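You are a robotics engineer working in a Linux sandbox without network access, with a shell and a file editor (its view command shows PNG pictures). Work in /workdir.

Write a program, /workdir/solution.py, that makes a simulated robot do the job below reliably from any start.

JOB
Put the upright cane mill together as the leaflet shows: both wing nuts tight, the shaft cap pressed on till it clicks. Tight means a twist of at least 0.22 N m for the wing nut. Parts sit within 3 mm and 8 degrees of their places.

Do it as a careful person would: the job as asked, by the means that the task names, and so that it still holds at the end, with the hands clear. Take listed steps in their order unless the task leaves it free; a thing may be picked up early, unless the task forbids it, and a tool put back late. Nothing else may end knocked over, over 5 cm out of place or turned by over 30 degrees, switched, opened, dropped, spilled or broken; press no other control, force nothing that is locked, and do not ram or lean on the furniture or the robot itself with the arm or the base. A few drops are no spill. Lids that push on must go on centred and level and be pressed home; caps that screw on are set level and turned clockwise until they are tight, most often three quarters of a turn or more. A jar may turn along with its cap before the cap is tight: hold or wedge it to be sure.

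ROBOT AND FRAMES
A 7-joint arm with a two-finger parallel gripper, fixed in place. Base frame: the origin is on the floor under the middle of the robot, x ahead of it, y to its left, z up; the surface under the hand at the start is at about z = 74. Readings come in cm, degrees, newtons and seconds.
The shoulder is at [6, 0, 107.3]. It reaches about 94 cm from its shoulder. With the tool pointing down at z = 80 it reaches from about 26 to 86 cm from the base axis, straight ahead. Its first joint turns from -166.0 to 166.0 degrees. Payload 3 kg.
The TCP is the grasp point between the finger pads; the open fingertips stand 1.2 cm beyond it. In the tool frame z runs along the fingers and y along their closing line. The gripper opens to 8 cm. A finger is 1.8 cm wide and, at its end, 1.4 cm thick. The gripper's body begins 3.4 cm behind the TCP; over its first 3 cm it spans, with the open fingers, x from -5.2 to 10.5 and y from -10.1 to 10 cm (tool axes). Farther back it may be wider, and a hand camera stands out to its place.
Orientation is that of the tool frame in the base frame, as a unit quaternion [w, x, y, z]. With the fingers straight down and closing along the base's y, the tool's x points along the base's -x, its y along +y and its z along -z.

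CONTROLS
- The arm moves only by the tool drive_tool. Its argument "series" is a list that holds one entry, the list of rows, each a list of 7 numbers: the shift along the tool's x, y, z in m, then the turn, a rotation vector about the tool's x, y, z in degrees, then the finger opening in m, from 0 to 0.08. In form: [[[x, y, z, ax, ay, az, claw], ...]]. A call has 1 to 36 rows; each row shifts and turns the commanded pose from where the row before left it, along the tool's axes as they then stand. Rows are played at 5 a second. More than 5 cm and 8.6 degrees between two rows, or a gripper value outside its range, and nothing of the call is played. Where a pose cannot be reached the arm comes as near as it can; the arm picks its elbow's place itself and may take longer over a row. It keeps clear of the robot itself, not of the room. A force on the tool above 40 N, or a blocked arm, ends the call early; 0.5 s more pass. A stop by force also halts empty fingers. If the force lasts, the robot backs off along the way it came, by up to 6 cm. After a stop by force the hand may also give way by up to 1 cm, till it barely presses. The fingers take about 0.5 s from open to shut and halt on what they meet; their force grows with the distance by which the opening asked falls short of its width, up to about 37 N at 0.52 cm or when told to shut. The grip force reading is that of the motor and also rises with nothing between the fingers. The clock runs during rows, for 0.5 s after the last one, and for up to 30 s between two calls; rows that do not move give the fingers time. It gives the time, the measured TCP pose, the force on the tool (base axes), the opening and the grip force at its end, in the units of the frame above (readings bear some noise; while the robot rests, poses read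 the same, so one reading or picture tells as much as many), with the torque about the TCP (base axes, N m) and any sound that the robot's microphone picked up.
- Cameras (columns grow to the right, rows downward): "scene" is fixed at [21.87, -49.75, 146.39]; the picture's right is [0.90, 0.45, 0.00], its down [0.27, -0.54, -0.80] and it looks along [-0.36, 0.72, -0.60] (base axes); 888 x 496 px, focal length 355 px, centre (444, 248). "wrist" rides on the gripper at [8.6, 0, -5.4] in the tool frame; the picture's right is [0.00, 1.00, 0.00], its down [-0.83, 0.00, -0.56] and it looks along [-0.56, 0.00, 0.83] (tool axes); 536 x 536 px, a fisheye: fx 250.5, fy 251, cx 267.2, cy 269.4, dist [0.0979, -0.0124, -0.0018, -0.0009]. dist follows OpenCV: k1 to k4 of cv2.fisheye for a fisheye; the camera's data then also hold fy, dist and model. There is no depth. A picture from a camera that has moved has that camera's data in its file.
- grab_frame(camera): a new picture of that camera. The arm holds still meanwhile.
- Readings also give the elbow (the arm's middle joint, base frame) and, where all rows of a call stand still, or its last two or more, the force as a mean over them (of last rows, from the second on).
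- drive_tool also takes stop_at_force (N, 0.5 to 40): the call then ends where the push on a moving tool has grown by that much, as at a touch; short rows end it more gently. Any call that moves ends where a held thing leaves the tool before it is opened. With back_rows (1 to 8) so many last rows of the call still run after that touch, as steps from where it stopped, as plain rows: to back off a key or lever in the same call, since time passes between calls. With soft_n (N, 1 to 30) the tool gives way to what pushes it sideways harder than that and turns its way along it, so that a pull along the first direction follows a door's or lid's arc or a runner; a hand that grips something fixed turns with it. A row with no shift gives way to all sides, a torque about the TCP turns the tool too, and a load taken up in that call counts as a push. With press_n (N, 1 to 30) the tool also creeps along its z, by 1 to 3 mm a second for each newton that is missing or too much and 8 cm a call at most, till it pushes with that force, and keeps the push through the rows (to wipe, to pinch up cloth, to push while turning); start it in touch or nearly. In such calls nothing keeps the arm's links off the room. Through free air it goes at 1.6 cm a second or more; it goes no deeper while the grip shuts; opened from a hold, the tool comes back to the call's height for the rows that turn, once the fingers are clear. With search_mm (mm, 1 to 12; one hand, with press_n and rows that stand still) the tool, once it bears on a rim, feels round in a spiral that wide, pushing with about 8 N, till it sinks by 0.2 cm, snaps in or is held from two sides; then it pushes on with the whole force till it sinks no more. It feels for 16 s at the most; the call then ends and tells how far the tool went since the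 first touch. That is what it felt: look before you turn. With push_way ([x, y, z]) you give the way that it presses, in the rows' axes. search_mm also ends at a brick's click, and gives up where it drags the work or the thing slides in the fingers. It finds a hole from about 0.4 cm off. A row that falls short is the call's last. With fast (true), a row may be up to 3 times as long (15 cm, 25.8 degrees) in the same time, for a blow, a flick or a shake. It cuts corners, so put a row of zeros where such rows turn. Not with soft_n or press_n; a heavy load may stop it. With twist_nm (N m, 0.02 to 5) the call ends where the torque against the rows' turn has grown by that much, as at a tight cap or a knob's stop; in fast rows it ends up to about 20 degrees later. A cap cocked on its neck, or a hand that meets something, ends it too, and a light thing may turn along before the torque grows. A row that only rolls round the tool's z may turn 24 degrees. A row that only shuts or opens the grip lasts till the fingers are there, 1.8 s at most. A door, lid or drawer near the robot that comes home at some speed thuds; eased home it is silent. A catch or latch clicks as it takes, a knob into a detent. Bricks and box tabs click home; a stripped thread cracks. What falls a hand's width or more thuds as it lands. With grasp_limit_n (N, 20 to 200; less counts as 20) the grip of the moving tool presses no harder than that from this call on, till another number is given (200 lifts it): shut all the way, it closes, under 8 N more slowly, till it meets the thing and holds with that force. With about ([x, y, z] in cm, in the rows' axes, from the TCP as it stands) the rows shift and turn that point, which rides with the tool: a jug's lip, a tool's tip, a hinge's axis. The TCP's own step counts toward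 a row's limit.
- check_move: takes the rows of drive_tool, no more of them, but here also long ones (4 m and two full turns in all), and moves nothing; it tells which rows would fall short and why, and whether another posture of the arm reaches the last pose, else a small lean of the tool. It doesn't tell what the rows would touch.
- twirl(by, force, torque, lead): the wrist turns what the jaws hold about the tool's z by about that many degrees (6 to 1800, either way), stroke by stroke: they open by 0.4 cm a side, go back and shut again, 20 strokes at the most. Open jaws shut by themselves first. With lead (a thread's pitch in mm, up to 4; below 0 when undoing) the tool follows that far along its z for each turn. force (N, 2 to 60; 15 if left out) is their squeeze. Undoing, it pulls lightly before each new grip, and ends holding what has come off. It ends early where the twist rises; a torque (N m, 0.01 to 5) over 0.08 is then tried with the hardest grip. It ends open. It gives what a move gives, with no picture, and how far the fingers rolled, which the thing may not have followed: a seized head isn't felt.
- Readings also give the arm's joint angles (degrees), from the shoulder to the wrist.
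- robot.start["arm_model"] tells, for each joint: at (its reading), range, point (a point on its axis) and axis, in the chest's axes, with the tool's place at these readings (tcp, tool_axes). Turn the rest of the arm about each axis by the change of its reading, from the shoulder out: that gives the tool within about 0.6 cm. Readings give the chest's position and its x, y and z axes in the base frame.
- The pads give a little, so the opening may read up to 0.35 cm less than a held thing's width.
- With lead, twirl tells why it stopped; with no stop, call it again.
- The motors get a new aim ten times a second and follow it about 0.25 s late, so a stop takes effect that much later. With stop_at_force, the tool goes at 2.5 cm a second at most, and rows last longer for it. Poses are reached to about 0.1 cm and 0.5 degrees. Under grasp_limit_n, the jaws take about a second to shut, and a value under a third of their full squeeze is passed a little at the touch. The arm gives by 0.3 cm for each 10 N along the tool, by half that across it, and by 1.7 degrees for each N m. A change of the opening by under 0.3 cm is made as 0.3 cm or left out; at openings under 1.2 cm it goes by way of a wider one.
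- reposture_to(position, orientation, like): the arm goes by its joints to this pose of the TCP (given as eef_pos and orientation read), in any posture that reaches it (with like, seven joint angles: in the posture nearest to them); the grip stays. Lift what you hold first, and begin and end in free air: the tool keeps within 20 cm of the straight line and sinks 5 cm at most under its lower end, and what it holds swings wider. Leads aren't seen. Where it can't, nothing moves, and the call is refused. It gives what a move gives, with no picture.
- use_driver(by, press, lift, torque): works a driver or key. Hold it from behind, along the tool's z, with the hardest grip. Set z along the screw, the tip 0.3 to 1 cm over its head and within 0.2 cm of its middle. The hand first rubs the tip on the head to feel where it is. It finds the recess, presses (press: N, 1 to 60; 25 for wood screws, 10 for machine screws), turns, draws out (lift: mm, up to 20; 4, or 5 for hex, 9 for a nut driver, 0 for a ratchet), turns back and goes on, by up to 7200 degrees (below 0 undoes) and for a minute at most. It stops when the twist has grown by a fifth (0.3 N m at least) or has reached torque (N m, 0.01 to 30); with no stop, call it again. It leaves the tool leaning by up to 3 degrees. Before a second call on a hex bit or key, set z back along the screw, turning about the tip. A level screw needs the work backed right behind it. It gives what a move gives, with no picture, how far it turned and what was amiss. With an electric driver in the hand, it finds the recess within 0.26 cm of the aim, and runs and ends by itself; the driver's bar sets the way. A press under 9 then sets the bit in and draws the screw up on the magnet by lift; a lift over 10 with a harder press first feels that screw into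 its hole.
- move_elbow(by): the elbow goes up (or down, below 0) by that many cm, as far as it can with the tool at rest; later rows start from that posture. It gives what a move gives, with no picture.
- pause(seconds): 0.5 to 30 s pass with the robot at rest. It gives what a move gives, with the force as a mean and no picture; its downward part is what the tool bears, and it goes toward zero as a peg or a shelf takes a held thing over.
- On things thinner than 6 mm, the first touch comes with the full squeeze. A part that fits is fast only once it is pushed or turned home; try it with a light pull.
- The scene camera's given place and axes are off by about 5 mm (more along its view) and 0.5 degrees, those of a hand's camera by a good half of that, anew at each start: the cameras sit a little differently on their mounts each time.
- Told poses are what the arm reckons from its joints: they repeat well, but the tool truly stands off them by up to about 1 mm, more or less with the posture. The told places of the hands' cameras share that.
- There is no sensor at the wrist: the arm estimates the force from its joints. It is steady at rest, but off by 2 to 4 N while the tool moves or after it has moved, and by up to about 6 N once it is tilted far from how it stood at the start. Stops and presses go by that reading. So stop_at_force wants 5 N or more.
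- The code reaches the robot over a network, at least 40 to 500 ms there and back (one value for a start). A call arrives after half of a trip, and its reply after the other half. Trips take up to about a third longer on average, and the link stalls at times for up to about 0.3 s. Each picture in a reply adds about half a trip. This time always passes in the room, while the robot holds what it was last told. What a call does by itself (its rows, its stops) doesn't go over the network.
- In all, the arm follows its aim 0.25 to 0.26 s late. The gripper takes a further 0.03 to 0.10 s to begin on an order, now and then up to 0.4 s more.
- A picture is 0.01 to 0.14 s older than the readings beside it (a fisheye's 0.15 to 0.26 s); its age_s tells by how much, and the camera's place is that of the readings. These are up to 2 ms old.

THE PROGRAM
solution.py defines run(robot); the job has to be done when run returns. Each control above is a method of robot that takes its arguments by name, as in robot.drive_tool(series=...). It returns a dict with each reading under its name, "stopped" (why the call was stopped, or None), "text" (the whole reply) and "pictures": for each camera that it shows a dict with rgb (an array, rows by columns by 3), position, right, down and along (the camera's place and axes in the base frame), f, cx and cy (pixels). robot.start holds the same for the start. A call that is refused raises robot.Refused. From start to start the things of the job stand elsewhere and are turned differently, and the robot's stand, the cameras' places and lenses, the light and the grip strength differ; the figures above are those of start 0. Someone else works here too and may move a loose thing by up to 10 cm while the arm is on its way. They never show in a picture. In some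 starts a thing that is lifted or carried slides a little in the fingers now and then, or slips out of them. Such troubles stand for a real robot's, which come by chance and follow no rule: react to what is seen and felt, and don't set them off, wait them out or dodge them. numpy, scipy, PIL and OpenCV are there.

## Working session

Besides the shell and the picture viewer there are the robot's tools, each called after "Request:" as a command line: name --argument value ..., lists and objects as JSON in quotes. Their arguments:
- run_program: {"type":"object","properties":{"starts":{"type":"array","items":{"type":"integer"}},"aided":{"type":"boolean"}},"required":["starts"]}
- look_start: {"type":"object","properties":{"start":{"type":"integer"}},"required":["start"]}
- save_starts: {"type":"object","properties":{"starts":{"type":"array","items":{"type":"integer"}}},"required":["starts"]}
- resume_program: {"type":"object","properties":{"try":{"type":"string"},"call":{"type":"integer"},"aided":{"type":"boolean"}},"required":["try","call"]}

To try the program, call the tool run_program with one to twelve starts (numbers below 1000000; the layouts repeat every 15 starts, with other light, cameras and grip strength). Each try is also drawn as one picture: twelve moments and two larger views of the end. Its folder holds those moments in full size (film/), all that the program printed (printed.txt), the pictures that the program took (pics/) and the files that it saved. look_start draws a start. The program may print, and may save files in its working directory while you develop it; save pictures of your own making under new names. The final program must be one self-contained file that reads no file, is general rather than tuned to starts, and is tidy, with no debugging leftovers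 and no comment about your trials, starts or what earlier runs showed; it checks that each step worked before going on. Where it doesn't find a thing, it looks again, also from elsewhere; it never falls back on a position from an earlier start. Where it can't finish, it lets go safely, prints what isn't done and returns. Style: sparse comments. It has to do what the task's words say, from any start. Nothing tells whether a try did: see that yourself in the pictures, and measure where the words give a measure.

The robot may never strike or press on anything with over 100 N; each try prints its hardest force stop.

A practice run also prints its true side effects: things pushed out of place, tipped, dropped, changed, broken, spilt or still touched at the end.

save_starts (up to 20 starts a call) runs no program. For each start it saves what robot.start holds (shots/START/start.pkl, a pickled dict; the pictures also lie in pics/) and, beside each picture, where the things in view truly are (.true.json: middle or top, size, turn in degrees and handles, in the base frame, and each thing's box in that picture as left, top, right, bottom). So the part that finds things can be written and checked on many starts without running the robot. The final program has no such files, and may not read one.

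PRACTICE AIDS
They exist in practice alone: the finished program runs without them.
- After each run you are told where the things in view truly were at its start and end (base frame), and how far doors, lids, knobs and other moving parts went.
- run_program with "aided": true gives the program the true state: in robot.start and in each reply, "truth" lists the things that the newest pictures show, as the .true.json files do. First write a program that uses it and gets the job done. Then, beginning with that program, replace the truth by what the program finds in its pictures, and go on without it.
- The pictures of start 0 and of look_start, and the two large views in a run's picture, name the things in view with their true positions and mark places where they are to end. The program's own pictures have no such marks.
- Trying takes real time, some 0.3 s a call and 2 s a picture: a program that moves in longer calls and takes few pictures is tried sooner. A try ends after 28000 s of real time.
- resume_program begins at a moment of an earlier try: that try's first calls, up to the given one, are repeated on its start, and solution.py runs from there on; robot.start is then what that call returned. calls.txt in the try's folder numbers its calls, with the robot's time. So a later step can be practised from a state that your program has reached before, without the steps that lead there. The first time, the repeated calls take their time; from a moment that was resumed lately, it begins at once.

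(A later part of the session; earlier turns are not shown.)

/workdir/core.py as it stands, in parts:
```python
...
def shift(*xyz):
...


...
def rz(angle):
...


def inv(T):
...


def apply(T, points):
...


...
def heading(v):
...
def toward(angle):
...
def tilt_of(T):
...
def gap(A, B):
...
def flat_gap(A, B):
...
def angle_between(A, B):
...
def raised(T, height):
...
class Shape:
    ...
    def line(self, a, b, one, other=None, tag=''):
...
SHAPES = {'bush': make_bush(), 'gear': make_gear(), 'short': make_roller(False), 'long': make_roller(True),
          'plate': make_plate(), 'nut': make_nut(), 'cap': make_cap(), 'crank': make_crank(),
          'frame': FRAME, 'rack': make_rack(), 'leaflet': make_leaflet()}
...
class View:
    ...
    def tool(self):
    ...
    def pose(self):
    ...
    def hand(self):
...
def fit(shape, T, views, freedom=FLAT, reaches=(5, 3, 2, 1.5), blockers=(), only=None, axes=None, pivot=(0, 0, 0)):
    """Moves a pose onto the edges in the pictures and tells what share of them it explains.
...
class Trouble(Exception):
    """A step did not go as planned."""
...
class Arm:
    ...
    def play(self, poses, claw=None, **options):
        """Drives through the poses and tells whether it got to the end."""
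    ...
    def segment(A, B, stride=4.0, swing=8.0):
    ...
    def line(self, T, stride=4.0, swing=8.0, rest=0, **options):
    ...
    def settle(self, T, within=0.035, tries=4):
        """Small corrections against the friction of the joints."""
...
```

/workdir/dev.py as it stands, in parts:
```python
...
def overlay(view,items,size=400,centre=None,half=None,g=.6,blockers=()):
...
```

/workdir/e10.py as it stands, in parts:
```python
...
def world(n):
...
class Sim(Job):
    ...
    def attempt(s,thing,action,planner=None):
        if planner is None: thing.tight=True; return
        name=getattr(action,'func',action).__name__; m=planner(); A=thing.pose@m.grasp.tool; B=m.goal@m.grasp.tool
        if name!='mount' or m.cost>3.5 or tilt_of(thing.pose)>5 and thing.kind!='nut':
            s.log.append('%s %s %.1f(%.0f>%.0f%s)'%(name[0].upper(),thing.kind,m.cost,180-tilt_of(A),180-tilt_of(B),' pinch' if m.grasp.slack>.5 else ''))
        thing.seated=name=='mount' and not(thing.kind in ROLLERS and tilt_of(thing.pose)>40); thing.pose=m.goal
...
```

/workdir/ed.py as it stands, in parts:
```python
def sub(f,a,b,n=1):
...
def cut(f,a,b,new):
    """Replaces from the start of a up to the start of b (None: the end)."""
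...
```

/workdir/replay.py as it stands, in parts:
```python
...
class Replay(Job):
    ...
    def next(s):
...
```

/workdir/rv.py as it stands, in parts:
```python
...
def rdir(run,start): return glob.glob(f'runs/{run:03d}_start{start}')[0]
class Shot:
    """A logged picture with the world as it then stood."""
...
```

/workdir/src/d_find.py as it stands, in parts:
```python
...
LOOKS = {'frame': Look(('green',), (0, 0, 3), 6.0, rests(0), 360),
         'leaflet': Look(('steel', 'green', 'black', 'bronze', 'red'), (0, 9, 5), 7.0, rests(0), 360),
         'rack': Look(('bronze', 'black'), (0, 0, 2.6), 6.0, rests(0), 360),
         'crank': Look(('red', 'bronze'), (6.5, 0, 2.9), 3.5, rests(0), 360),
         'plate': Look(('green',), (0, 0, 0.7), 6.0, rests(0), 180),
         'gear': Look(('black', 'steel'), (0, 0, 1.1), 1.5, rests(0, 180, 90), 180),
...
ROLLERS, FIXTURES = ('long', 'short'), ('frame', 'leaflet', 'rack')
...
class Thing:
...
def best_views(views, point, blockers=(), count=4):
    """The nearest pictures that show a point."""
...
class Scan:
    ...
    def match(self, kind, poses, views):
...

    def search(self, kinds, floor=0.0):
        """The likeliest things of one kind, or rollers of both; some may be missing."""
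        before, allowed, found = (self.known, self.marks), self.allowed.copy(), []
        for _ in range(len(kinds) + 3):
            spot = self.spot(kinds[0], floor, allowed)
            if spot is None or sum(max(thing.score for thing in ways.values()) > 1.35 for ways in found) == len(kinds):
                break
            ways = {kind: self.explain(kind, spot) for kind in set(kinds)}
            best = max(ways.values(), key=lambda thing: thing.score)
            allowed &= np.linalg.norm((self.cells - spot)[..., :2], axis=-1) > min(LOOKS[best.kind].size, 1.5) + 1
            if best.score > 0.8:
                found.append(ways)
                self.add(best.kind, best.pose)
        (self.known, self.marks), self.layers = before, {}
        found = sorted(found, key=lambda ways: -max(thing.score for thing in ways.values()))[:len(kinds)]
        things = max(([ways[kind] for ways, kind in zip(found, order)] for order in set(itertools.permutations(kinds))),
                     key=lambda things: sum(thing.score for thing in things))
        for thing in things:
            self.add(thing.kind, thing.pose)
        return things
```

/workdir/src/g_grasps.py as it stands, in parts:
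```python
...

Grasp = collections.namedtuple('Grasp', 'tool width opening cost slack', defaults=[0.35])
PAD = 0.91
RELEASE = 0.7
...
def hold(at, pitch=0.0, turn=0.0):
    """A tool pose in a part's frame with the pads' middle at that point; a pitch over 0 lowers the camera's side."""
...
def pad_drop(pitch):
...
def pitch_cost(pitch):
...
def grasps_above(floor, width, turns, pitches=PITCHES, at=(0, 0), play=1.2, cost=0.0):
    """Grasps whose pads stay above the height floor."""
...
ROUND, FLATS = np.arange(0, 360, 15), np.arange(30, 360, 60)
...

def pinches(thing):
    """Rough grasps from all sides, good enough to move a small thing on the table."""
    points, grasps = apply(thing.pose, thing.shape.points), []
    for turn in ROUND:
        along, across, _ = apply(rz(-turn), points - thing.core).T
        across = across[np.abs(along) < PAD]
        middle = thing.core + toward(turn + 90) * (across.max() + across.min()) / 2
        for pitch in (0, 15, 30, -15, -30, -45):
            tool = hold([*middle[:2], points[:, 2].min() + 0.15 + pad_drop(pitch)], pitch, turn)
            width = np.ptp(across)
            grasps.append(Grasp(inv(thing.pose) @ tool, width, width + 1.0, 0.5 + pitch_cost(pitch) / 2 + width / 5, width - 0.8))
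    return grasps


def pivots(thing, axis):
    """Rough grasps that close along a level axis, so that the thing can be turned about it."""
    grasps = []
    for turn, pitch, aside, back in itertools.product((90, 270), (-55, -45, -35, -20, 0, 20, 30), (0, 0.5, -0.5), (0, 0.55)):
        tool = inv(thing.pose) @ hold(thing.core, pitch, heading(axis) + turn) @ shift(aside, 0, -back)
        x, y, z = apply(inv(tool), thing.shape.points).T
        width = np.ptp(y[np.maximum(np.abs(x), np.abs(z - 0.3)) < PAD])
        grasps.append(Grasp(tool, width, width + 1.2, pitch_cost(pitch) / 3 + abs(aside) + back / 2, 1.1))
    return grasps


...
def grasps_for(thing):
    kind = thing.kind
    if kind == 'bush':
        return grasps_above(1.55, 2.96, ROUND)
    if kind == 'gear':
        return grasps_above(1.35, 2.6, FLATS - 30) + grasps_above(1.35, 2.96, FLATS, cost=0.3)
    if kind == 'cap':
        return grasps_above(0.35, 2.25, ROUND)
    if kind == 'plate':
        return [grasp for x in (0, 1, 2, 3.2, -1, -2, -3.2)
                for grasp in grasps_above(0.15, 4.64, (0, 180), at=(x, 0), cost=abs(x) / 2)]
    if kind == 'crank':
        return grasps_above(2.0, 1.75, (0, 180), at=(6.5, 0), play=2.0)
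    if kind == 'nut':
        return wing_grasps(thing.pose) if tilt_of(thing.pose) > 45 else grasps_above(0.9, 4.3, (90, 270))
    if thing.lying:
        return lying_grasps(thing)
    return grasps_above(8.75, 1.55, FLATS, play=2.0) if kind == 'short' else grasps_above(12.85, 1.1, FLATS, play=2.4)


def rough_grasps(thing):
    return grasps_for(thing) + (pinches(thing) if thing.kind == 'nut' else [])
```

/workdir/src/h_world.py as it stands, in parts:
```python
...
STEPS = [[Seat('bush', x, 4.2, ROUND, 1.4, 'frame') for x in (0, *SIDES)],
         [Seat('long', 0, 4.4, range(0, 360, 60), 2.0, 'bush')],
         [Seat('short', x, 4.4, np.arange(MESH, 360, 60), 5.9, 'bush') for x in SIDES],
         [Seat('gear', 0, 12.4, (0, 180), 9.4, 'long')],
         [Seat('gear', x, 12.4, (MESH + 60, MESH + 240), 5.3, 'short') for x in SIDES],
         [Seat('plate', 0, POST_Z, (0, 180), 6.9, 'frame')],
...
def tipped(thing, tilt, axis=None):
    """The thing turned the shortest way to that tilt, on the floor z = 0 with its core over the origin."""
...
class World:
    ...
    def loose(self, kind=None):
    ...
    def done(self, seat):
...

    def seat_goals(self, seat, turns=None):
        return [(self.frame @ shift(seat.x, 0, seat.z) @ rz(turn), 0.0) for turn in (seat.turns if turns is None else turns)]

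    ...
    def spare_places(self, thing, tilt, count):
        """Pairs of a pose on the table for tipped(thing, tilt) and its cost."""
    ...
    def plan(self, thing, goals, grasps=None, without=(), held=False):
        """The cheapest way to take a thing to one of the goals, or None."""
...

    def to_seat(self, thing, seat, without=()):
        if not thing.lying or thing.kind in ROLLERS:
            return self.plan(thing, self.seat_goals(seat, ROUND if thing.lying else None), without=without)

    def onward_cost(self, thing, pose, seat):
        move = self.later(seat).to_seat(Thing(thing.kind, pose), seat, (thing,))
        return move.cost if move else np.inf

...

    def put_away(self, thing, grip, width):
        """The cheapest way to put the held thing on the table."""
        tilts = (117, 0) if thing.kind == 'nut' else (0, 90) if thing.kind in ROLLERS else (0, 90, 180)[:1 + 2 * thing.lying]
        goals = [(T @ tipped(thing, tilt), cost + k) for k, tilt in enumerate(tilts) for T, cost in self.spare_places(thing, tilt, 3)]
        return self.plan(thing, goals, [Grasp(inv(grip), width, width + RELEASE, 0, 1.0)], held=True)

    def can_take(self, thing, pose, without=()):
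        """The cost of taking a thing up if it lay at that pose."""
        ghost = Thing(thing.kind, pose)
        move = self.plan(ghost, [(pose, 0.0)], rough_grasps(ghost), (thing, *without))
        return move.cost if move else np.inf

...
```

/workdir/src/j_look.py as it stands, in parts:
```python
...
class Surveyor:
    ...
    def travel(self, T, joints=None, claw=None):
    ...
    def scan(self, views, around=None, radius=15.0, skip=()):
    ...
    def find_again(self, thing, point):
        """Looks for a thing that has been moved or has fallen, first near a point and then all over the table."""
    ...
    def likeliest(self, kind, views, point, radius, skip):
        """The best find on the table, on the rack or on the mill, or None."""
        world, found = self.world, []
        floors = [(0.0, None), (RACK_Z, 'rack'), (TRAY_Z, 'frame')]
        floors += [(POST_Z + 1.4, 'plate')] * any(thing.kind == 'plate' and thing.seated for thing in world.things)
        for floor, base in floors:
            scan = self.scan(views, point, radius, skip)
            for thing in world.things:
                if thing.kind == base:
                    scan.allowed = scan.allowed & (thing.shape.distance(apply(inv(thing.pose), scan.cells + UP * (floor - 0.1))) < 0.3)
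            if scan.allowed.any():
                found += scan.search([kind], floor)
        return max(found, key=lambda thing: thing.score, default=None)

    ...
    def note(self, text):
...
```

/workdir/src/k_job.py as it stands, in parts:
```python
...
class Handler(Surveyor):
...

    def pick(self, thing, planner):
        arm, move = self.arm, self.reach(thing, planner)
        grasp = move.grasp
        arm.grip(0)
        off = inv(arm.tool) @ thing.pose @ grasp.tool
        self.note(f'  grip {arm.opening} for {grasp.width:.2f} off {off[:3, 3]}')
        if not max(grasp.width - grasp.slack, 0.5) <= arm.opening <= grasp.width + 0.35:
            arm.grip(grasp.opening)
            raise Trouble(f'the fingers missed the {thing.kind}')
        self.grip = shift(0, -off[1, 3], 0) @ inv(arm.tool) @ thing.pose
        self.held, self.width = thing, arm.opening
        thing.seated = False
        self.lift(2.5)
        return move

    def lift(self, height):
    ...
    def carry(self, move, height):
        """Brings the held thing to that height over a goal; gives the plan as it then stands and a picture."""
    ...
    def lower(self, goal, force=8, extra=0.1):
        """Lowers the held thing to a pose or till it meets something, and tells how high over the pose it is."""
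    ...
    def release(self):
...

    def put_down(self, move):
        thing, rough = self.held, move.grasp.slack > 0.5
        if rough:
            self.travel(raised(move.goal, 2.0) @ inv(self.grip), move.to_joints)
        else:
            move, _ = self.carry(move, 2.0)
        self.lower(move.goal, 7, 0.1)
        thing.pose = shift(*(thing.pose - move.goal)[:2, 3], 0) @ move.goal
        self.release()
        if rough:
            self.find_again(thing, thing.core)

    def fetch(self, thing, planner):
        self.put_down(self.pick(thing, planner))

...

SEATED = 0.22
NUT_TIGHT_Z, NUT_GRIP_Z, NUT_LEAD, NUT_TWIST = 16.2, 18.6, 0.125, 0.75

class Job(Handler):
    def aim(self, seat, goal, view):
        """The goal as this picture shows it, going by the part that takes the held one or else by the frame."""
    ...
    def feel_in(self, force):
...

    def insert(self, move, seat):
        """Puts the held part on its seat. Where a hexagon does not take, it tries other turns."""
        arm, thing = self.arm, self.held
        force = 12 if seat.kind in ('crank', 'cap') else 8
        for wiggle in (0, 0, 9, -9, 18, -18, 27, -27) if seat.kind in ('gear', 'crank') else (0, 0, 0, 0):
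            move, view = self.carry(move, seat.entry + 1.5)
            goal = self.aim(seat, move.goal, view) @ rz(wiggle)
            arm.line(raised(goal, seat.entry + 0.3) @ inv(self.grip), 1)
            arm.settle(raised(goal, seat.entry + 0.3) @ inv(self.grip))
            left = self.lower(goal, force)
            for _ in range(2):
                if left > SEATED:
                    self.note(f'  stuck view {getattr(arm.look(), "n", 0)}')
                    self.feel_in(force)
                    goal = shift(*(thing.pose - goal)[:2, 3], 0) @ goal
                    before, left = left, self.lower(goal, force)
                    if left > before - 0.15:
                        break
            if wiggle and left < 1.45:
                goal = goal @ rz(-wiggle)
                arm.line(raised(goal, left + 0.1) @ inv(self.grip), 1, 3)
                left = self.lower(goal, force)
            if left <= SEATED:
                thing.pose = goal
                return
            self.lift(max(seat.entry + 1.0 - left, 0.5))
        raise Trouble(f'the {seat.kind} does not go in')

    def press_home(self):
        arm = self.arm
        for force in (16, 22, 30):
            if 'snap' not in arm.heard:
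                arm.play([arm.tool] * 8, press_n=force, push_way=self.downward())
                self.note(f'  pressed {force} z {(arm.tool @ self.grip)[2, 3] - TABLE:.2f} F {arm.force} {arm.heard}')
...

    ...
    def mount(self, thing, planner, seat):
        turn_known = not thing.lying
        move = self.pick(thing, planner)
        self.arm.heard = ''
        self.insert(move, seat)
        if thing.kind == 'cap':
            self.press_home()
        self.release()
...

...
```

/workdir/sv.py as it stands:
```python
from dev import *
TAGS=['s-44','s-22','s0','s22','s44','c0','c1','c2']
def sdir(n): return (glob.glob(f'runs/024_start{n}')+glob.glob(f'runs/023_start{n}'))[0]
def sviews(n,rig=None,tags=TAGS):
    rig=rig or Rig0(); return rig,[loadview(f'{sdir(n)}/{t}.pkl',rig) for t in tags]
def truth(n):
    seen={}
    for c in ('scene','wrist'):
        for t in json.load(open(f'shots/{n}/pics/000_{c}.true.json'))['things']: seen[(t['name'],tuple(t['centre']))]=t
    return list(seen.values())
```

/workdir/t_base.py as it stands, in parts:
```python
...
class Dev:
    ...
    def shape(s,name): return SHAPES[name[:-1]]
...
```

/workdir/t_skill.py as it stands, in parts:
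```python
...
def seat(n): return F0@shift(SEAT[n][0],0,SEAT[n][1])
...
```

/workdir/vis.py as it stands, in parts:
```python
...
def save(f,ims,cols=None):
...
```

```bash
cd /workdir; for s in 45 49 53 55 58 59; do echo "== $s"; grep "grip .* for 2\.[69][06] \|TROUBLE" runs/030_start$s/log.txt | grep -v "for 2.96 off.*xx" | tail -n +4 | cut -c1-70 | awk '{printf "%s %s %s %s|", $2,$3,$4,$5}' | cut -c1-600; echo; done
```

```text
== 45
TROUBLE the short does|grip 2.58 for 2.96|TROUBLE the fingers missed|grip 2.58 for 2.96|TROUBLE the fingers missed|grip 2.58 for 2.96|TROUBLE the fingers missed|grip 2.58 for 2.96|TROUBLE the fingers missed|grip 2.58 for 2.96|TROUBLE the fingers missed|grip 2.58 for 2.96|TROUBLE the fingers missed|grip 2.58 for 2.96|TROUBLE the fingers missed|grip 2.58 for 2.96|TROUBLE the fingers missed|grip 2.58 for 2.96|TROUBLE the fingers missed|grip 2.58 for 2.96|TROUBLE the fingers missed|grip 2.97 for 2.60|TROUBLE the fingers missed|grip 2.58 for 2.96|TROUBLE the fingers missed|

== 49
TROUBLE the fingers missed|TROUBLE there is no|grip 2.58 for 2.96|TROUBLE the fingers missed|grip 2.58 for 2.96|TROUBLE the fingers missed|grip 2.58 for 2.96|TROUBLE the fingers missed|grip 2.58 for 2.96|TROUBLE the fingers missed|grip 2.58 for 2.96|TROUBLE the fingers missed|grip 2.57 for 2.96|TROUBLE the fingers missed|grip 2.57 for 2.96|TROUBLE the fingers missed|grip 2.58 for 2.96|TROUBLE the fingers missed|grip 2.58 for 2.96|TROUBLE the fingers missed|grip 2.97 for 2.60|TROUBLE the fingers missed|grip 2.97 for 2.60|TROUBLE the fingers missed|grip 2.97 for 2.60|TROUBLE the fingers missed|

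== 53
grip 2.57 for 2.96|TROUBLE the fingers missed|grip 2.57 for 2.96|TROUBLE the fingers missed|grip 2.57 for 2.96|TROUBLE the fingers missed|grip 2.57 for 2.96|TROUBLE the fingers missed|grip 2.57 for 2.96|TROUBLE the fingers missed|grip 2.57 for 2.96|TROUBLE the fingers missed|grip 2.57 for 2.96|TROUBLE the fingers missed|grip 2.57 for 2.96|TROUBLE the fingers missed|grip 2.57 for 2.96|TROUBLE the fingers missed|grip 2.57 for 2.96|TROUBLE the fingers missed|grip 2.57 for 2.96|TROUBLE the fingers missed|grip 2.97 for 2.60|TROUBLE the fingers missed|

== 55
grip 2.58 for 2.96|TROUBLE the fingers missed|grip 2.58 for 2.96|TROUBLE the fingers missed|grip 2.58 for 2.96|TROUBLE the fingers missed|grip 2.58 for 2.96|TROUBLE the fingers missed|grip 2.58 for 2.96|TROUBLE the fingers missed|grip 2.96 for 2.60|TROUBLE the fingers missed|grip 2.96 for 2.60|TROUBLE the fingers missed|grip 2.96 for 2.60|TROUBLE the fingers missed|grip 2.96 for 2.60|TROUBLE the fingers missed|grip 2.96 for 2.60|TROUBLE the fingers missed|grip 2.96 for 2.60|TROUBLE the fingers missed|grip 2.58 for 2.96|TROUBLE the fingers missed|

== 58
grip 2.58 for 2.96|TROUBLE the fingers missed|grip 2.58 for 2.96|TROUBLE the fingers missed|grip 2.58 for 2.96|TROUBLE the fingers missed|grip 2.58 for 2.96|TROUBLE the fingers missed|grip 2.58 for 2.96|TROUBLE the fingers missed|grip 2.58 for 2.96|TROUBLE the fingers missed|grip 2.58 for 2.96|TROUBLE the fingers missed|grip 2.58 for 2.96|TROUBLE the fingers missed|grip 2.58 for 2.96|TROUBLE the fingers missed|grip 2.58 for 2.96|TROUBLE the fingers missed|grip 2.58 for 2.96|TROUBLE the fingers missed|grip 2.98 for 2.60|TROUBLE the fingers missed|

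== 59
TROUBLE stopped on the|grip 2.57 for 2.96|TROUBLE the fingers missed|grip 2.57 for 2.96|TROUBLE the fingers missed|grip 2.57 for 2.96|TROUBLE the fingers missed|grip 2.57 for 2.96|TROUBLE the fingers missed|grip 2.57 for 2.96|TROUBLE the fingers missed|grip 2.95 for 2.60|grip 2.57 for 2.96|TROUBLE the fingers missed|grip 2.57 for 2.96|TROUBLE the fingers missed|grip 2.95 for 2.60|grip 2.95 for 2.60|grip 2.95 for 2.60|grip 2.95 for 2.60|
```

```bash
cd /workdir; grep -v "travel" runs/030_start45/log.txt | grep -n -B32 -A22 "short does not" | cut -c1-250
```

```text
63- 237   aim bush [0.13 0.07] dz -0.00 share 0.62
64- 241   lowered [ 0.02 -0.01  0.04] F [-1.1 -1.   0.8] 
65- 245   confirm [-0.   -0.05  0.  ] 0.1 0.51  view 33
66- 245 mount short from [ 8.  56.7 78.9]
67- 250   seen short moved [-0.12 -0.06  0.  ] turn [0.   0.   3.41] share 0.59 colour 0.69
68- 250   plan cost 0.2 tilt 0>0 [  88.   24.    0.  124.    0.   32. -116.]
69- 255   close [0.03 0.03 0.  ] [0. 0. 0.] 0.53 view 35
70- 258   grip 1.59 for 1.55 off [ 0.03  0.01 -0.  ]
71- 265   in hand [ 0.1  -0.01 -0.23] [0.32 0.13 0.07] 0.57/0.68 w 1.59 view 36
72- 265   aim bush [0.02 0.05] dz -0.00 share 0.73
73- 274   lowered [-0.03 -0.02  0.46] F [ 0.7  1.2 -1.1] stopped in row 2: the force on the tool changed by as much a
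74- 274   stuck view 37
75- 291   felt: the tool went since the first touch: [0.01, 0.11, -0.1]
76- 293   lowered [ 0.08 -0.06  0.31] F [ 0.1  0.3 -0.4] stopped in row 2: the force on the tool changed by as much a
77- 297   in hand [-0.04 -0.   -0.01] [-0.04  0.74 -0.07] 0.66/0.66 w 1.59 view 38
78- 297   aim bush [0.01 0.1 ] dz -0.00 share 0.71
79- 307   lowered [-0.01 -0.04  0.35] F [ 0.   0.9 -1.2] stopped in row 2: the force on the tool changed by as much a
80- 307   stuck view 39
81- 325   felt: the tool went since the first touch: [0.04, 0.08, -0.08]
82- 326   lowered [0.09 0.08 0.27] F [ 0.5 -1.4 12.1] 
83- 330   in hand [-0.04  0.   -0.04] [ 0.01  1.3  -0.02] 0.65/0.67 w 1.59 view 40
84- 330   aim bush [0.02 0.11] dz -0.00 share 0.69
85- 341   lowered [-0.07  0.05  0.32] F [ 0.2 -1.3  6.8] 
86- 341   stuck view 41
87- 358   felt: the tool went since the first touch: [0.02, -0.05, -0.09]
88- 360   lowered [ 0.01 -0.08  0.25] F [ 0.4  0.2 -1.1] stopped in row 1: the force on the tool changed by as much a
89- 364   in hand [-0.02 -0.   -0.05] [-0.06  1.42 -0.14] 0.64/0.67 w 1.59 view 42
90- 364   aim bush [ 0.07 -0.01] dz -0.00 share 0.72
91- 373   lowered [-0.03  0.03  0.31] F [-0.2  1.6 -0.8] stopped in row 1: the force on the tool changed by as much a
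92- 373   stuck view 43
93- 390   felt: the tool went since the first touch: [-0.01, 0.08, -0.03]
94- 392   lowered [0.1  0.07 0.26] F [-1.5 -1.4 11. ] 
95: 395 TROUBLE the short does not go in | None
96- 407   lowered [-0.01  0.04  0.37] F [ 0.4  2.6 -0.4] stopped in row 2: the force on the tool changed by as much a
97- 410 looking for the short near [79.3 12.7 78.9]
98- 418   16.0 (array([79.3, 12.7, 78.9]), 0, '1.66 0.55')
99- 428   close (array([79.3, 12.7, 78.9]), 0, '1.52 0.49')
100- 428 mount short from [79.3 12.7 78.9]
101- 434   seen short moved [0.02 0.02 0.  ] turn [ 0.    0.   -0.18] share 0.45 colour 0.98
102- 434   plan cost 0.2 tilt 0>0 [10. 51. -0. 75. -0. 54. -8.]
103- 438   close [0.01 0.01 0.  ] [0. 0. 0.] 0.42 view 49
104- 441   grip 1.59 for 1.55 off [-0.06 -0.02  0.05]
105- 451   in hand [ 0.12 -0.   -0.24] [ 0.38  0.07 -1.01] 0.62/0.68 w 1.59 view 50
106- 451   aim bush [-0.    0.02] dz -0.00 share 0.72
107- 457   lowered [0.03 0.02 0.18] F [-1.7  0.5  3.3] 
108- 461   confirm [-0.06  0.01  0.  ] -1.0 0.62  view 51
109- 461 mount short from [31.1 82.6 78.9]
110- 468   seen short moved [ 0.12 -0.07  0.  ] turn [ 0.    0.   -3.91] share 0.33 colour 0.91
111- 472   seen short moved [-0.09 -0.01  0.  ] turn [0.   0.   4.54] share 0.31 colour 0.98
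112- 477   seen short moved [-0.    0.01  0.  ] turn [0.   0.   0.33] share 0.32 colour 0.87
113- 477   plan cost 1.8 tilt 30>30 [ 77.  69.  -4.  50. -24.  39.  55.]
114- 482   close [ 0.   -0.01  0.  ] [0. 0. 0.] 0.33 view 55
115- 488   grip 1.59 for 1.55 off [-0.05 -0.02 -0.05]
116- 496   in hand [ 0.02  0.01 -0.04] [-0.02 -0.8  -0.1 ] 0.42/0.44 w 1.59 view 56
117- 496   aim bush [0.01 0.03] dz 0.01 share 0.63
```

```bash
cd /workdir; grep -n -A45 "fetch nut" runs/030_start47/log.txt | cut -c1-200 | head -70
```

```text
106: 320 fetch nut from [ 53.5 -59.1  74.7]
107- 332     travel [-71.  58.  24.  80. -12.  37. -50.] for [-53.  55.   0.  79.  19.  38. -67.] off 0.09 0.2 
108- 332   seen nut moved [-0.01 -0.01  0.  ] turn [0.   0.   0.08] share 0.35 colour 0.82
109- 337     travel [-56.  59.   7.  70.  -8.  51.  -1.] for [-51.  59.  -0.  70.  -0.  51.  -5.] off 0.07 0.3 
110- 337   seen nut moved [ 0.01 -0.    0.  ] turn [-0.   -0.    0.02] share 0.38 colour 0.81
111- 337   plan cost 4.1 tilt 0>0 [-51.  63.  -0.  68.  -0.  50.  -5.]
112- 341   close [0.01 0.02 0.  ] [-0.   -0.    0.51] 0.38 view 50
113- 346   grip 4.26 for 4.30 off [-0.05  0.02 -0.05]
114- 353     travel [ -94.   53.   20.   87.  -23.   44. -108.] for [ -78.   51.   -0.   87.   -0.   42. -121.] off 0.14 0.3 
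115- 353   in hand [-0.43 -0.01  0.03] [ 0.06  9.27 -1.33] 0.33/0.41 w 4.26 view 51
116- 353 TROUBLE the nut has slid too far in the fingers | None
117- 353 TROUBLE in recovering: there is no place to put the nut down | None
118- 353 TROUBLE in recovering: there is no place to put the nut down | None
119- 353 TROUBLE in recovering: there is no place to put the nut down | None
120- 353 Traceback (most recent call last):
121-  File "solution.py", line 2368, in run
122-    body(job)
123-    ~~~~^^^^^
124-  File "solution.py", line 2361, in body
125-    job.assemble()
126-    ~~~~~~~~~~~~^^
127-  File "solution.py", line 2309, in assemble
128-    self.make_room()
129-    ~~~~~~~~~~~~~~^^
130-  File "solution.py", line 2288, in make_room
131-    self.attempt(*way[1:])
132-    ~~~~~~~~~~~~^^^^^^^^^^
133-  File "solution.py", line 2276, in attempt
134-    raise Trouble('the hand could not be freed')
135-<run_path>.Trouble: the hand could not be freed
136-
```

```bash
cd /workdir; cat > e23.py <<'EOF'
from rv import *
d=rdir(30,45); s=Shot(d,36); t=s.held; v=s.view
T0=v.tool@s.grip; T1=v.tool@Shot(d,37).grip
save('v/a.png',[overlay(v,[],520,centre=(267,340),half=130,g=.9),overlay(v,[(t.shape,T0)],520,centre=(267,340),half=130,g=.9),overlay(v,[(t.shape,T1)],520,centre=(267,340),half=130,g=.9)],3)
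EOF
rm -f v/a.png; python3 e23.py; grep -v travel runs/030_start49/log.txt | grep -B8 -A25 "TROUBLE the fingers missed the \(plate\|nut\|bush\)" | cut -c1-200; echo; grep -v travel runs/030_start52/log.txt | grep -A14 "drag bush" | cut -c1-200
```

```text
 158   lowered [ 0.08  0.   -0.02] F [-0.4 -1.4  3.8] 
 161   confirm [ 0.1  -0.01  0.  ] 0.0 0.54  view 23
 161 fetch nut from [33.6 38.4 74.7]
 172   seen nut moved [0.01 0.05 0.  ] turn [-0.  -0.  -0.1] share 0.47 colour 0.89
 172   plan cost 5.1 tilt 0>0 [ 54.  27.   0. 140.  -0.  13.  -6.]
 176   close [-0.01 -0.01  0.  ] [ 0.   -0.    0.51] 0.48 view 25
 180    ! stopped in row 1: the held thing left the tool; the commanded pose is now the measured one [] [33.8  38.3  75.34] [ 0.1 -0.8  1.9] 0.0
 180   grip 0.0 for 3.33 off [ 0.01  0.04 -0.02]
 181 TROUBLE the fingers missed the nut | None
 183 fetch nut from [33.6 38.4 74.7]
 193   seen nut moved [ 0.29 -0.15  0.  ] turn [ 0.   -0.    7.74] share 0.01 colour 0.00
 193 looking for the nut near [33.6 38.4 74.7]
 202   16.0 (array([39.4, 39.8, 74.7]), 117, '0.94 0.21')
 213   close (array([38.2, 40.5, 74.7]), 117, '1.06 0.24')
 213 TROUBLE there is no way to get at the nut | None
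 218 fetch plate from [26.  31.9 74.7]
 247   seen plate moved [ 0.06 -0.07  0.  ] turn [ 0.    0.   -0.03] share 0.59 colour 1.00
 247   plan cost 9.0 tilt 10>10 [ 69.  21. -10. 153. -36.  11. -45.]
 251   close [ 0.01 -0.01  0.  ] [0.   0.   0.02] 0.60 view 32
 254   grip 4.6 for 4.64 off [-0.01  0.01 -0.03]
 260   in hand [-0.06  0.01  0.07] [ 0.01 -1.06  0.22] 0.62/0.63 w 4.6 view 33
 262   lowered [ 0.02  0.01 -0.05] F [ 0.8  0.  -0.3] 
 265 mount long from [59.  48.4 78.9]
 287   seen long moved [-0.02 -0.03  0.  ] turn [0.   0.   2.65] share 0.61 colour 0.81
 287   plan cost 0.2 tilt 0>0 [42. 42.  0. 85. -0. 53. 81.]
 291   close [-0.    0.03  0.  ] [0. 0. 0.] 0.58 view 35
 293   grip 1.09 for 1.10 off [-0.05 -0.02 -0.08]
 301   in hand [-0.    0.01 -0.09] [ 0.04  0.2  -0.82] 0.58/0.57 w 1.09 view 36
 301   aim bush [0.05 0.06] dz -0.00 share 0.67
 305   lowered [ 0.07 -0.03  0.02] F [-1.2  0.7 -1.1] 
 308   confirm [ 0.05 -0.    0.  ] -0.1 0.57  view 37
 308 mount short from [15.3 83.8 78.9]
 316   seen short moved [-0.11 -0.1   0.  ] turn [0.   0.   2.71] share 0.59 colour 0.65
 316   plan cost 0.8 tilt 20>20 [  86.   65.   -2.   55.  -12.   43. -143.]

 168 drag bush from [50.7 10.  75.3]
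 189   seen bush moved [-0.01 -0.01  0.  ] turn [0. 0. 0.] share 0.53 colour 0.78
 199   pressed [ 0.02 -0.03  0.09] F [ 1.8 -0.8  8.1] way [-6.36 -6.36  0.  ] tilt 0
 204   dragged [-6.26 -6.34  0.06] F [5.1 5.6 7.1] None
 207 looking for the bush near [47.5  6.8 75.3]
 216   16.0 (array([44.4,  3.8, 75.3]), 0, '1.66 0.71')
 226   close (array([44.4,  3.8, 75.3]), 0, '1.68 0.69')
 226 fetch nut from [63.4 -3.2 74.7]
 248   seen nut moved [0.08 0.01 0.  ] turn [ 0.   -0.    1.17] share 0.55 colour 0.73
 248   plan cost 3.3 tilt 15>15 [  -6.   40.    1.  108.    8.   45. -161.]
 252   close [-0.02 -0.01  0.  ] [-0.    0.    0.02] 0.50 view 31
 255   grip 1.62 for 2.06 off [-0.02 -0.01  0.01]
 264   lowered [-0.01 -0.01  0.01] F [ 4.9 -1.4  2. ] 
 267 looking for the nut near [ 46.8 -29.6  74.7]
 277   16.0 (array([ 47. , -29.8,  74.8]), 97, '1.33 0.44')
```

View /workdir/v/a.png

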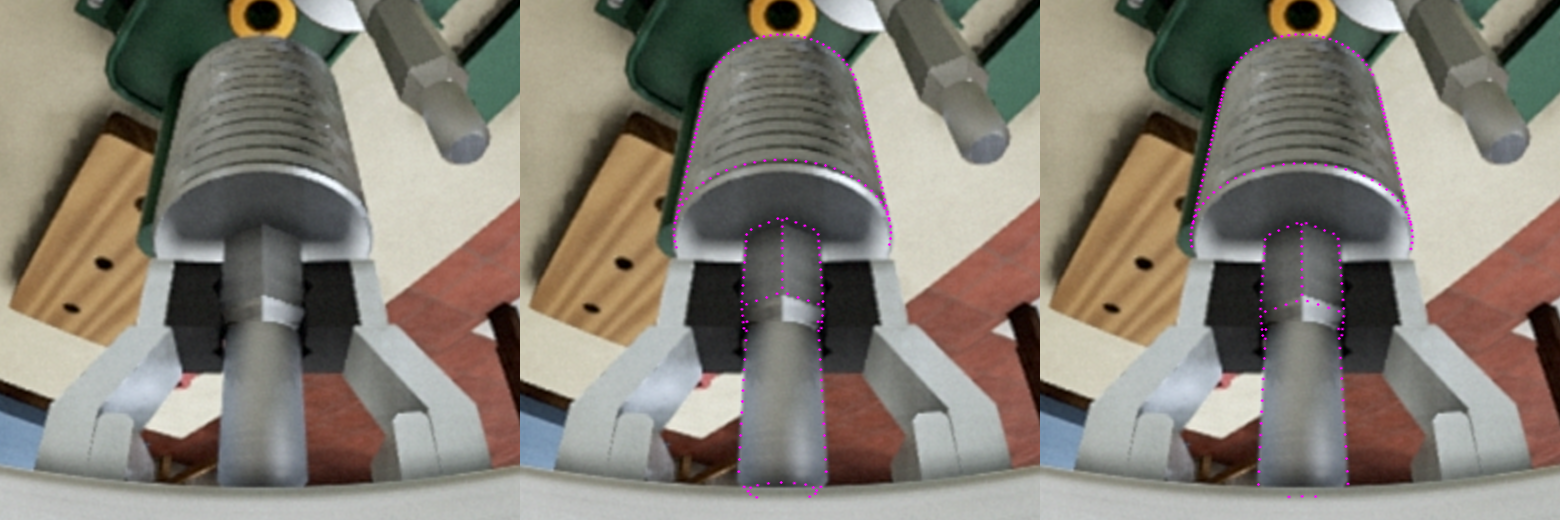

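```bash
cd /workdir; grep -A200 "fetch short" runs/030_start52/log.txt | grep -v "travel" | cut -c1-200 | head -70; echo; grep -B12 -A32 "TROUBLE stopped" runs/030_start59/log.txt | cut -c1-250
```

```text
 369 fetch short from [66.5 51.  76.4]
 406   seen short moved [-0.11  0.04  0.1 ] turn [-30.59  -1.07  -0.35] share 0.40 colour 0.92
 406   plan cost 4.1 tilt 6>6 [41. 70. -1. 53. -4. 53. 41.]
 409   close [-0.02  0.01 -0.  ] [ 0.01 -0.07  0.  ] 0.45 view 46
 414   grip 4.82 for 4.86 off [-0.01  0.05  0.06]
 427   in hand [0.01 0.   0.01] [ 0.   -0.01  0.01] 0.62/0.62 w 4.82 view 47
 429   lowered [ 0.14 -0.03  0.08] F [ 2.8 -1.1 -0.8] 
 433 mount short from [ 56.3 -41.7  76.4]
 440   seen short moved [ 0.03 -0.02  0.13] turn [-25.57  -0.45   0.87] share 0.30 colour 1.00
 440   plan cost 1.5 tilt 30>60 [-32.  67.  -1.  55. -16.  84. -29.]
 445   close [-0.03 -0.03  0.06] [-0.59  0.68  0.  ] 0.33 view 49
 452   grip 1.78 for 1.67 off [ 0.02 -0.03  0.06]
 464   in hand [ 0.05 -0.03  0.44] [ -0.86 -20.74  -0.58] 0.26/0.45 w 1.58 view 50
 468   in hand [ 0.06  0.   -0.06] [-0.01  0.42 -0.12] 0.46/0.45 w 1.58 view 51
 468   aim bush [ 0.03 -0.01] dz -0.00 share 0.81
 475   lowered [0.01 0.04 0.23] F [ 1.6  2.7 -5.5] stopped in row 1: the force on the tool changed by as much a
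 475   stuck view 52
 493   felt: the tool went since the first touch: [-0.01, -0.01, -0.13]
 494   lowered [-0.01 -0.    0.1 ] F [-0.6  0.1  6.3] 
 498   confirm [-0.03 -0.08  0.  ] 0.7 0.51  view 53
 498 mount short from [56.9  8.9 83.4]
 506   seen short moved [-0.03  0.01  0.  ] turn [ 0.    0.   15.07] share 0.53 colour 0.95
 515   seen short moved [0.01 0.02 0.  ] turn [ 0.    0.   -2.92] share 0.51 colour 0.98
 515   plan cost 0.2 tilt 0>0 [ 10.  12.  -0. 134.   0.  34.  72.]
 520   close [0. 0. 0.] [0. 0. 0.] 0.50 view 56
 522   grip 1.58 for 1.55 off [ 0.03 -0.01 -0.01]
 526    ! stopped in row 4: the held thing left the tool; the commanded pose is now the measured one [] [56.96  8.84 99.51] [ 0.9  0.4 -1.1] 0.0
 526 TROUBLE stopped on the way: stopped in row 4: the held thing left the tool; the commanded pose is now the measured one | stopped in row 4: the held thing left the tool; the commanded pose is now 
 526   lost view 57
 526 looking for the short near [57.   8.8 99.5]
 536   16.0 None
 536   32.0 None
 570   200.0 None
 570 TROUBLE in recovering: a short is nowhere in sight | None
 579 looking for the short near [57. 14. 74.]
 590   16.0 None
 590   32.0 None
 622   200.0 (array([56.4,  8.3, 80. ]), 90, '0.89 0.12')
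 639   close (array([56.4,  8.3, 80. ]), 90, '0.89 0.12')
 639   200.0 None
 639 Traceback (most recent call last):
  File "solution.py", line 2368, in run
    body(job)
    ~~~~^^^^^
  File "solution.py", line 2361, in body
    job.assemble()
    ~~~~~~~~~~~~^^
  File "solution.py", line 2310, in assemble
    self.work_on(seat)
    ~~~~~~~~~~~~^^^^^^
  File "solution.py", line 2295, in work_on
    self.find_again(Thing(seat.kind, world.frame), world.frame[:3, 3])
    ~~~~~~~~~~~~~~~^^^^^^^^^^^^^^^^^^^^^^^^^^^^^^^^^^^^^^^^^^^^^^^^^^^
  File "solution.py", line 1837, in find_again
    raise Trouble(f'a {thing.kind} is nowhere in sight')
<run_path>.Trouble: a short is nowhere in sight


 266     travel [ 66.  25. -16.  99.   9.  77.   2.] for [52. 24.  0. 99.  3. 77.  7.] off 0.10 0.6 
 266   in hand [ 0.1  -0.   -0.04] [-0.01  0.11  0.42] 0.53/0.54 w 1.08 view 37
 266   aim frame [-0.04 -0.01] dz -0.01 share 0.42
 272   lowered [ 0.03 -0.06  0.13] F [-1.4 -1.4 -0.9] 
 276   confirm [ 0.06 -0.02  0.  ] -0.1 0.42  view 38
 276 mount short from [28.  41.5 78.9]
 282     travel [ 66.   4.  -4. 143.   1.  33. -71.] for [ 62.   4.  -0. 143.  -0.  33. -71.] off 0.07 0.6 
 282   seen short moved [-0.03  0.06  0.  ] turn [0.   0.   1.77] share 0.55 colour 0.91
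 282   plan cost 0.2 tilt 0>0 [ 62.  13.  -0. 143.  -0.  24. -72.]
 286   close [-0.  0.  0.] [0. 0. 0.] 0.50 view 40
 289   grip 1.58 for 1.55 off [0.01 0.01 0.02]
 292    ! stopped in row 4: the held thing left the tool; the commanded pose is now the measured one [] [28.03 41.53 94.36] [-1.2 -0.8 -0.2] 0.0
 292 TROUBLE stopped on the way: stopped in row 4: the held thing left the tool; the commanded pose is now the measured one | stopped in row 4: the held thing left the tool; the commanded pose is now the measured one
 292   lost view 41
 292 looking for the short near [28.  41.5 94.4]
 295     travel [ 68.  -8.  -5. 139.  -1.  49. -57.] for [ 62.  -8.  -0. 139.  -0.  49. -58.] off 0.04 0.2 
 300     travel [  62.   21.   -1.   98.    1.   76. -179.] for [  61.   22.    0.   97.    0.   76. -179.] off 0.07 0.2 
 300   16.0 (array([28. , 41.6, 78.9]), 0, '1.47 0.49')
 303     travel [  61.    5.    1.  143.    0.   32. -178.] for [  62.    5.   -0.  143.   -0.   32. -178.] off 0.09 0.3 
 311     travel [ 58.   5.   4. 143.  -1.  31.   3.] for [ 62.   5.  -0. 143.  -0.  32.   2.] off 0.09 0.3 
 311   close (array([28. , 41.6, 79.1]), 0, '1.59 0.50')
 311 mount short from [28.  41.5 79.1]
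 316     travel [ 57.   4.   5. 143.  -1.  33.  46.] for [ 62.   4.  -0. 143.   0.  33.  45.] off 0.06 0.2 
 316   seen short moved [-0.02 -0.08  0.  ] turn [-0.   -0.   -2.88] share 0.45 colour 0.98
 316   plan cost 0.2 tilt 0>0 [ 62.  12.   0. 143.   0.  24.  47.]
 320   close [0.   0.01 0.  ] [0. 0. 0.] 0.45 view 47
 322   grip 1.58 for 1.55 off [-0.01  0.    0.03]
 332     travel [  60.   15.   -2.  117.    0.   48. -111.] for [  58.   15.   -0.  116.   -0.   49. -111.] off 0.15 0.2 
 332   in hand [-0.02 -0.   -0.03] [ 0.2   0.13 -0.36] 0.61/0.61 w 1.58 view 48
 332   aim bush [-0.04  0.  ] dz 0.00 share 0.64
 340   lowered [0.04 0.02 0.08] F [-1.5 -2.1  0.4] 
 344   confirm [-0.01  0.05  0.  ] -0.3 0.57  view 49
 344 mount short from [27.6 81.8 78.9]
 349     travel [  76.   65.    4.   46.  -21.   57. -125.] for [  78.   65.   -0.   45.  -17.   57. -127.] off 0.12 0.1 
 349   seen short moved [-0.12  0.01  0.  ] turn [0.   0.   1.33] share 0.48 colour 0.80
 349   plan cost 1.0 tilt 20>20 [  78.   70.   -2.   44.  -15.   52. -127.]
 353   close [0.03 0.02 0.  ] [0. 0. 0.] 0.45 view 51
 356   grip 1.58 for 1.55 off [ 0.04  0.04 -0.02]
 368     travel [ 64.  21. -23. 108.  26.  68.  39.] for [ 43.  19.   0. 109.  18.  66.  45.] off 0.14 0.4 
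 368   in hand [ 0.04 -0.01  0.01] [0.06 3.28 0.81] 0.44/0.49 w 1.56 view 52
 368   aim bush [-0.03  0.01] dz -0.00 share 0.57
 374   lowered [-0.   -0.01  0.52] F [ 0.8 -1.6 -5. ] stopped in row 2: the force on the tool changed by as much a
 374   stuck view 53
 392   felt: the tool went since the first touch: [-0.04, 0.05, -0.15]
 393   lowered [-0.01  0.02  0.33] F [-0.7 -0.4 -2. ] stopped in row 1: the force on the tool changed by as much a
```

```bash
cd /workdir; python3 - <<'EOF'
from ed import *
sub('g_grasps.py',"Grasp = collections.namedtuple('Grasp', 'tool width opening cost slack', defaults=[0.35])","Grasp = collections.namedtuple('Grasp', 'tool width opening cost rough', defaults=[False])")
sub('g_grasps.py',"grasps_above(1.35, 2.6, FLATS - 30) + grasps_above(1.35, 2.96, FLATS, cost=0.3)","grasps_above(1.35, 2.6, FLATS, play=1.4) + grasps_above(1.35, 2.96, FLATS - 30, cost=0.3)")
cut('g_grasps.py',"def pinches(","def pivots(",'''def pinches(nut):
    """Rough grasps along the axis of a lying nut, good enough to move it on the table."""
    points, grasps = apply(nut.pose, nut.shape.points), []
    for side, skew in itertools.product((90, 270), (0, 10, -10, 20, -20)):
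        turn = heading(nut.pose[:3, 2]) + side + skew
        along, across, _ = apply(rz(-turn), points - nut.core).T
        across = across[np.abs(along) < PAD]
        middle, width = nut.core + toward(turn + 90) * (across.max() + across.min()) / 2, np.ptp(across)
        for pitch in (0, 15, 30, -15, -30, -45):
            tool = hold([*middle[:2], points[:, 2].min() + 0.15 + pad_drop(pitch)], pitch, turn)
            grasps.append(Grasp(inv(nut.pose) @ tool, width, width + 1.0, 0.9 + pitch_cost(pitch) / 2 + (skew / 15) ** 2, True))
    return grasps


''')
sub('g_grasps.py',"abs(aside) + back / 2, 1.1))","abs(aside) + back / 2, True))")
sub('g_grasps.py',"(pinches(thing) if thing.kind == 'nut' else [])","(pinches(thing) if thing.kind == 'nut' and tilt_of(thing.pose) > 45 else [])")
cut('h_world.py',"    def put_away(","    def can_take(",'''    def put_away(self, thing, grip, width):
        """The cheapest way to put the held thing on the table, if need be from a little above it."""
        tilts = (0, 90) if thing.kind in ROLLERS else (0, tilt_of(thing.pose))
        goals = [(raised(T @ tipped(thing, tilt), height), cost + k + 3 * height) for k, tilt in enumerate(tilts)
                 for T, cost in self.spare_places(thing, tilt, 3) for height in (0, 0.4, 1.0)]
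        return self.plan(thing, goals, [Grasp(inv(grip), width, width + RELEASE, 0, True)], held=True)

''')
cut('h_world.py',"    def to_seat(","    def onward_cost(",'''    def sits_in(self, thing, seat):
        return tilt_of(thing.pose) < 5 and gap(thing.pose, self.seat_goals(seat)[0][0]) < 0.5

    def to_seat(self, thing, seat, without=()):
        goals = self.seat_goals(seat, ROUND if thing.lying else None)
        if self.sits_in(thing, seat):
            goals = [min(goals, key=lambda goal: angle_between(goal[0], thing.pose))]
        if not thing.lying or thing.kind in ROLLERS:
            return self.plan(thing, goals, without=without)

''')
sub('k_job.py',"        if not max(grasp.width - grasp.slack, 0.5) <= arm.opening <= grasp.width + 0.35:","        if not max(grasp.width - (1.1 if grasp.rough else 0.45), 0.5) <= arm.opening <= grasp.width + 0.45:")
sub('k_job.py',"        thing.seated = False\n        self.lift(2.5)\n","        thing.seated = False\n        self.lift(height)\n")
sub('k_job.py',"    def pick(self, thing, planner):","    def pick(self, thing, planner, height=2.5):")
cut('k_job.py',"    def put_down(","    def fetch(",'''    def put_down(self, move):
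        thing = self.held
        if thing.kind in ROLLERS + ('crank',) and not move.grasp.rough:
            move, _ = self.carry(move, 2.0)
        else:
            self.travel(raised(move.goal, 2.0) @ inv(self.grip), move.to_joints)
        self.lower(move.goal, 7, 0.1)
        thing.pose = shift(*(thing.pose - move.goal)[:2, 3], 0) @ move.goal
        self.release()
        if move.grasp.rough or thing.kind == 'nut':
            self.find_again(thing, thing.core)

''')
cut('k_job.py',"    def insert(","    def press_home(",'''    def turn_in_place(self, goal):
        """Turns the held part on its seat to the goal's turn."""
        start = self.held.pose
        goal = shift((start - goal)[:3, 3]) @ goal
        self.arm.play([raised(T, 0.1) @ inv(self.grip) for T in self.arm.segment(start, goal, 1, 4)])

    def insert(self, move, seat):
        """Puts the held part on its seat. Where a hexagon does not take, it tries other turns."""
        arm, thing = self.arm, self.held
        force, near_enough = 12 if seat.kind in ('crank', 'cap') else 8, 0.7 if seat.kind in ROLLERS else 0.45
        if self.world.sits_in(thing, seat) and angle_between(thing.pose, move.goal) < 35:
            self.turn_in_place(move.goal)
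            goal = shift(*(thing.pose - move.goal)[:2, 3], 0) @ move.goal
            if self.lower(goal, force) < near_enough:
                return goal
        for wiggle in (0, 0, 9, -9, 18, -18, 27, -27) if seat.kind in ('gear', 'crank') else (0, 0, 0, 0):
            self.lift(max(move.goal[2, 3] + seat.entry + 1.0 - thing.pose[2, 3], 0.5) * (flat_gap(thing.pose, move.goal) < 1))
            move, view = self.carry(move, seat.entry + 1.5)
            goal = self.aim(seat, move.goal, view) @ rz(wiggle)
            arm.line(raised(goal, seat.entry + 0.3) @ inv(self.grip), 1)
            arm.settle(raised(goal, seat.entry + 0.3) @ inv(self.grip))
            left = self.lower(goal, force)
            for _ in range(2):
                if left > 0.3:
                    self.note(f'  stuck view {getattr(arm.look(), "n", 0)}')
                    self.feel_in(force)
                    goal = shift(*(thing.pose - goal)[:2, 3], 0) @ goal
                    before, left = left, self.lower(goal, force)
                    if left > before - 0.3:
                        break
            if wiggle and left < 1.45:
                goal = goal @ rz(-wiggle)
                self.turn_in_place(goal)
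                left = self.lower(goal, force)
            if left < near_enough:
                return goal
        self.lift(seat.entry + 1.0 - left)
        raise Trouble(f'the {seat.kind} does not go in')

''')
sub('k_job.py','''            self.lift(max(move.goal[2, 3] + seat.entry + 1.0 - thing.pose[2, 3], 0.5) * (flat_gap(thing.pose, move.goal) < 1))
''','''            self.lift_off(seat, move.goal)
''')
sub('k_job.py',"        self.lift(seat.entry + 1.0 - left)\n","        self.lift_off(seat, move.goal)\n")
sub('k_job.py',"    def turn_in_place(",'''    def lift_off(self, seat, goal):
        height = goal[2, 3] + seat.entry + 1.0 - self.held.pose[2, 3]
        if height > 0 and flat_gap(self.held.pose, goal) < 1.5:
            self.lift(height)

    def turn_in_place(''')
sub('k_job.py','''        move = self.pick(thing, planner)
        self.arm.heard = ''
        self.insert(move, seat)
''','''        move = self.pick(thing, planner, 0.1 if self.world.sits_in(thing, seat) else 2.5)
        self.arm.heard = ''
        thing.pose = self.insert(move, seat)
''')
sub('k_job.py',"SEATED = 0.22\n","")
sub('j_look.py','''            if scan.allowed.any():
                found += scan.search([kind], floor)
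''','''            if not floor:
                found += [scan.on_axis(kind, world.seat_goals(seat)[0][0], seat.entry) for seat in world.open_seats()
                          if seat.kind == kind and np.linalg.norm((world.seat_goals(seat)[0][0][:3, 3] - point)[:2]) < radius]
            if scan.allowed.any():
                found += scan.search([kind], floor)
        found = [thing for thing in found if thing.score > 0.8 and all(np.linalg.norm(thing.core - at) > 1 for at in skip)]
''')
sub('h_world.py','''    def seat_goals(''','''    def open_seats(self):
        """The empty seats of the step in hand."""
        return next(filter(None, ([seat for seat in step if not self.done(seat)] for step in STEPS)), [])

    def seat_goals(''')
sub('d_find.py','''    def search(self, kinds''','''    def on_axis(self, kind, place, rise):
        """The best way for this kind of thing to stand in a place or up to that far over it."""
        look, found = LOOKS[kind], []
        views = best_views(self.views, apply(place, look.core), self.known)
        for height, turn in itertools.product(np.arange(0, rise + 0.5, 0.8), range(0, 180, 20) if kind == 'nut' else (0, 12)):
            T, share = fit(SHAPES[kind], raised(place, height) @ rz(turn), views, (0.2, 0.2, 0.5, 0, 0, 0.7), blockers=self.known)
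            found.append(Thing(kind, T, self.match(kind, T[None], views)[0] + share + 0.08 * (height == 0), share))
        return max(found, key=lambda thing: thing.score)

    def search(self, kinds''')
EOF
./mk.sh; cat > e24.py <<'EOF'
from replay import *
import sys
class R(Replay):
    def __init__(s,d,n):
        s.d=d; sh=Shot(d,n); s.world,s.kin,s.arm=sh.world,sh.kin,sh.rig; s.k=n; s.held=None; s.sh=sh
if __name__=='__main__':
    j=R(rdir(30,52),57); t=min(j.world.loose('short'),key=lambda t:gap(t.pose,j.world.frame)); j.find_again(t,np.array([57,8.8,99]))
    print(apply(inv(j.world.frame),t.pose[:3,3]))
EOF
python3 e24.py; sed -i 's/m.grasp.slack>.5/m.grasp.rough/' e10.py; cat > /tmp/two.sh <<'EOF'
export OMP_NUM_THREADS=1 OPENBLAS_NUM_THREADS=1
python3 e10.py 0 2 4 6 7 > /tmp/a.txt & python3 e10.py 8 11 12 13 14 > /tmp/b.txt; wait; cat /tmp/a.txt /tmp/b.txt
EOF
bash /tmp/two.sh
```

```text
looking for the short near [57.   8.8 99. ]
  16.0 (array([57. ,  8.9, 83.4]), 0, '1.43 0.53')
  close (array([57. ,  8.9, 83.4]), 0, '1.47 0.56')
[5.102 0.01  4.425]
0 t52 D nut 2.6(0>0) | F nut 4.6(0>0 pinch)
2 t90 F gear 1.6(0>0) | F nut 5.0(0>0) | F short 2.8(20>20) | F long 7.3(0>0) | M long 2.4(12>78)
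4 t49 F nut 6.4(0>0 pinch)
6 t52 F nut 3.6(0>0 pinch) | M gear 3.6(40>40)
7 t139 D bush 9.2(0>0) | F nut 3.6(15>15 pinch) | F short 4.0(6>6) | M short 1.2(36>54)
8 t62 F short 1.4(0>0) | F nut 4.2(15>15 pinch) | M plate 3.7(20>20) | F nut 2.5(0>0)
11 t43 F nut 3.7(30>30 pinch)
12 t53 F nut 3.5(15>15 pinch) | F nut 2.2(0>0)
13 t57 F nut 2.9(0>0 pinch) | M long 1.4(14>72)
14 t69 D plate 4.4(0>0) | F nut 3.9(15>15 pinch) | M long 0.8(7>20)
```

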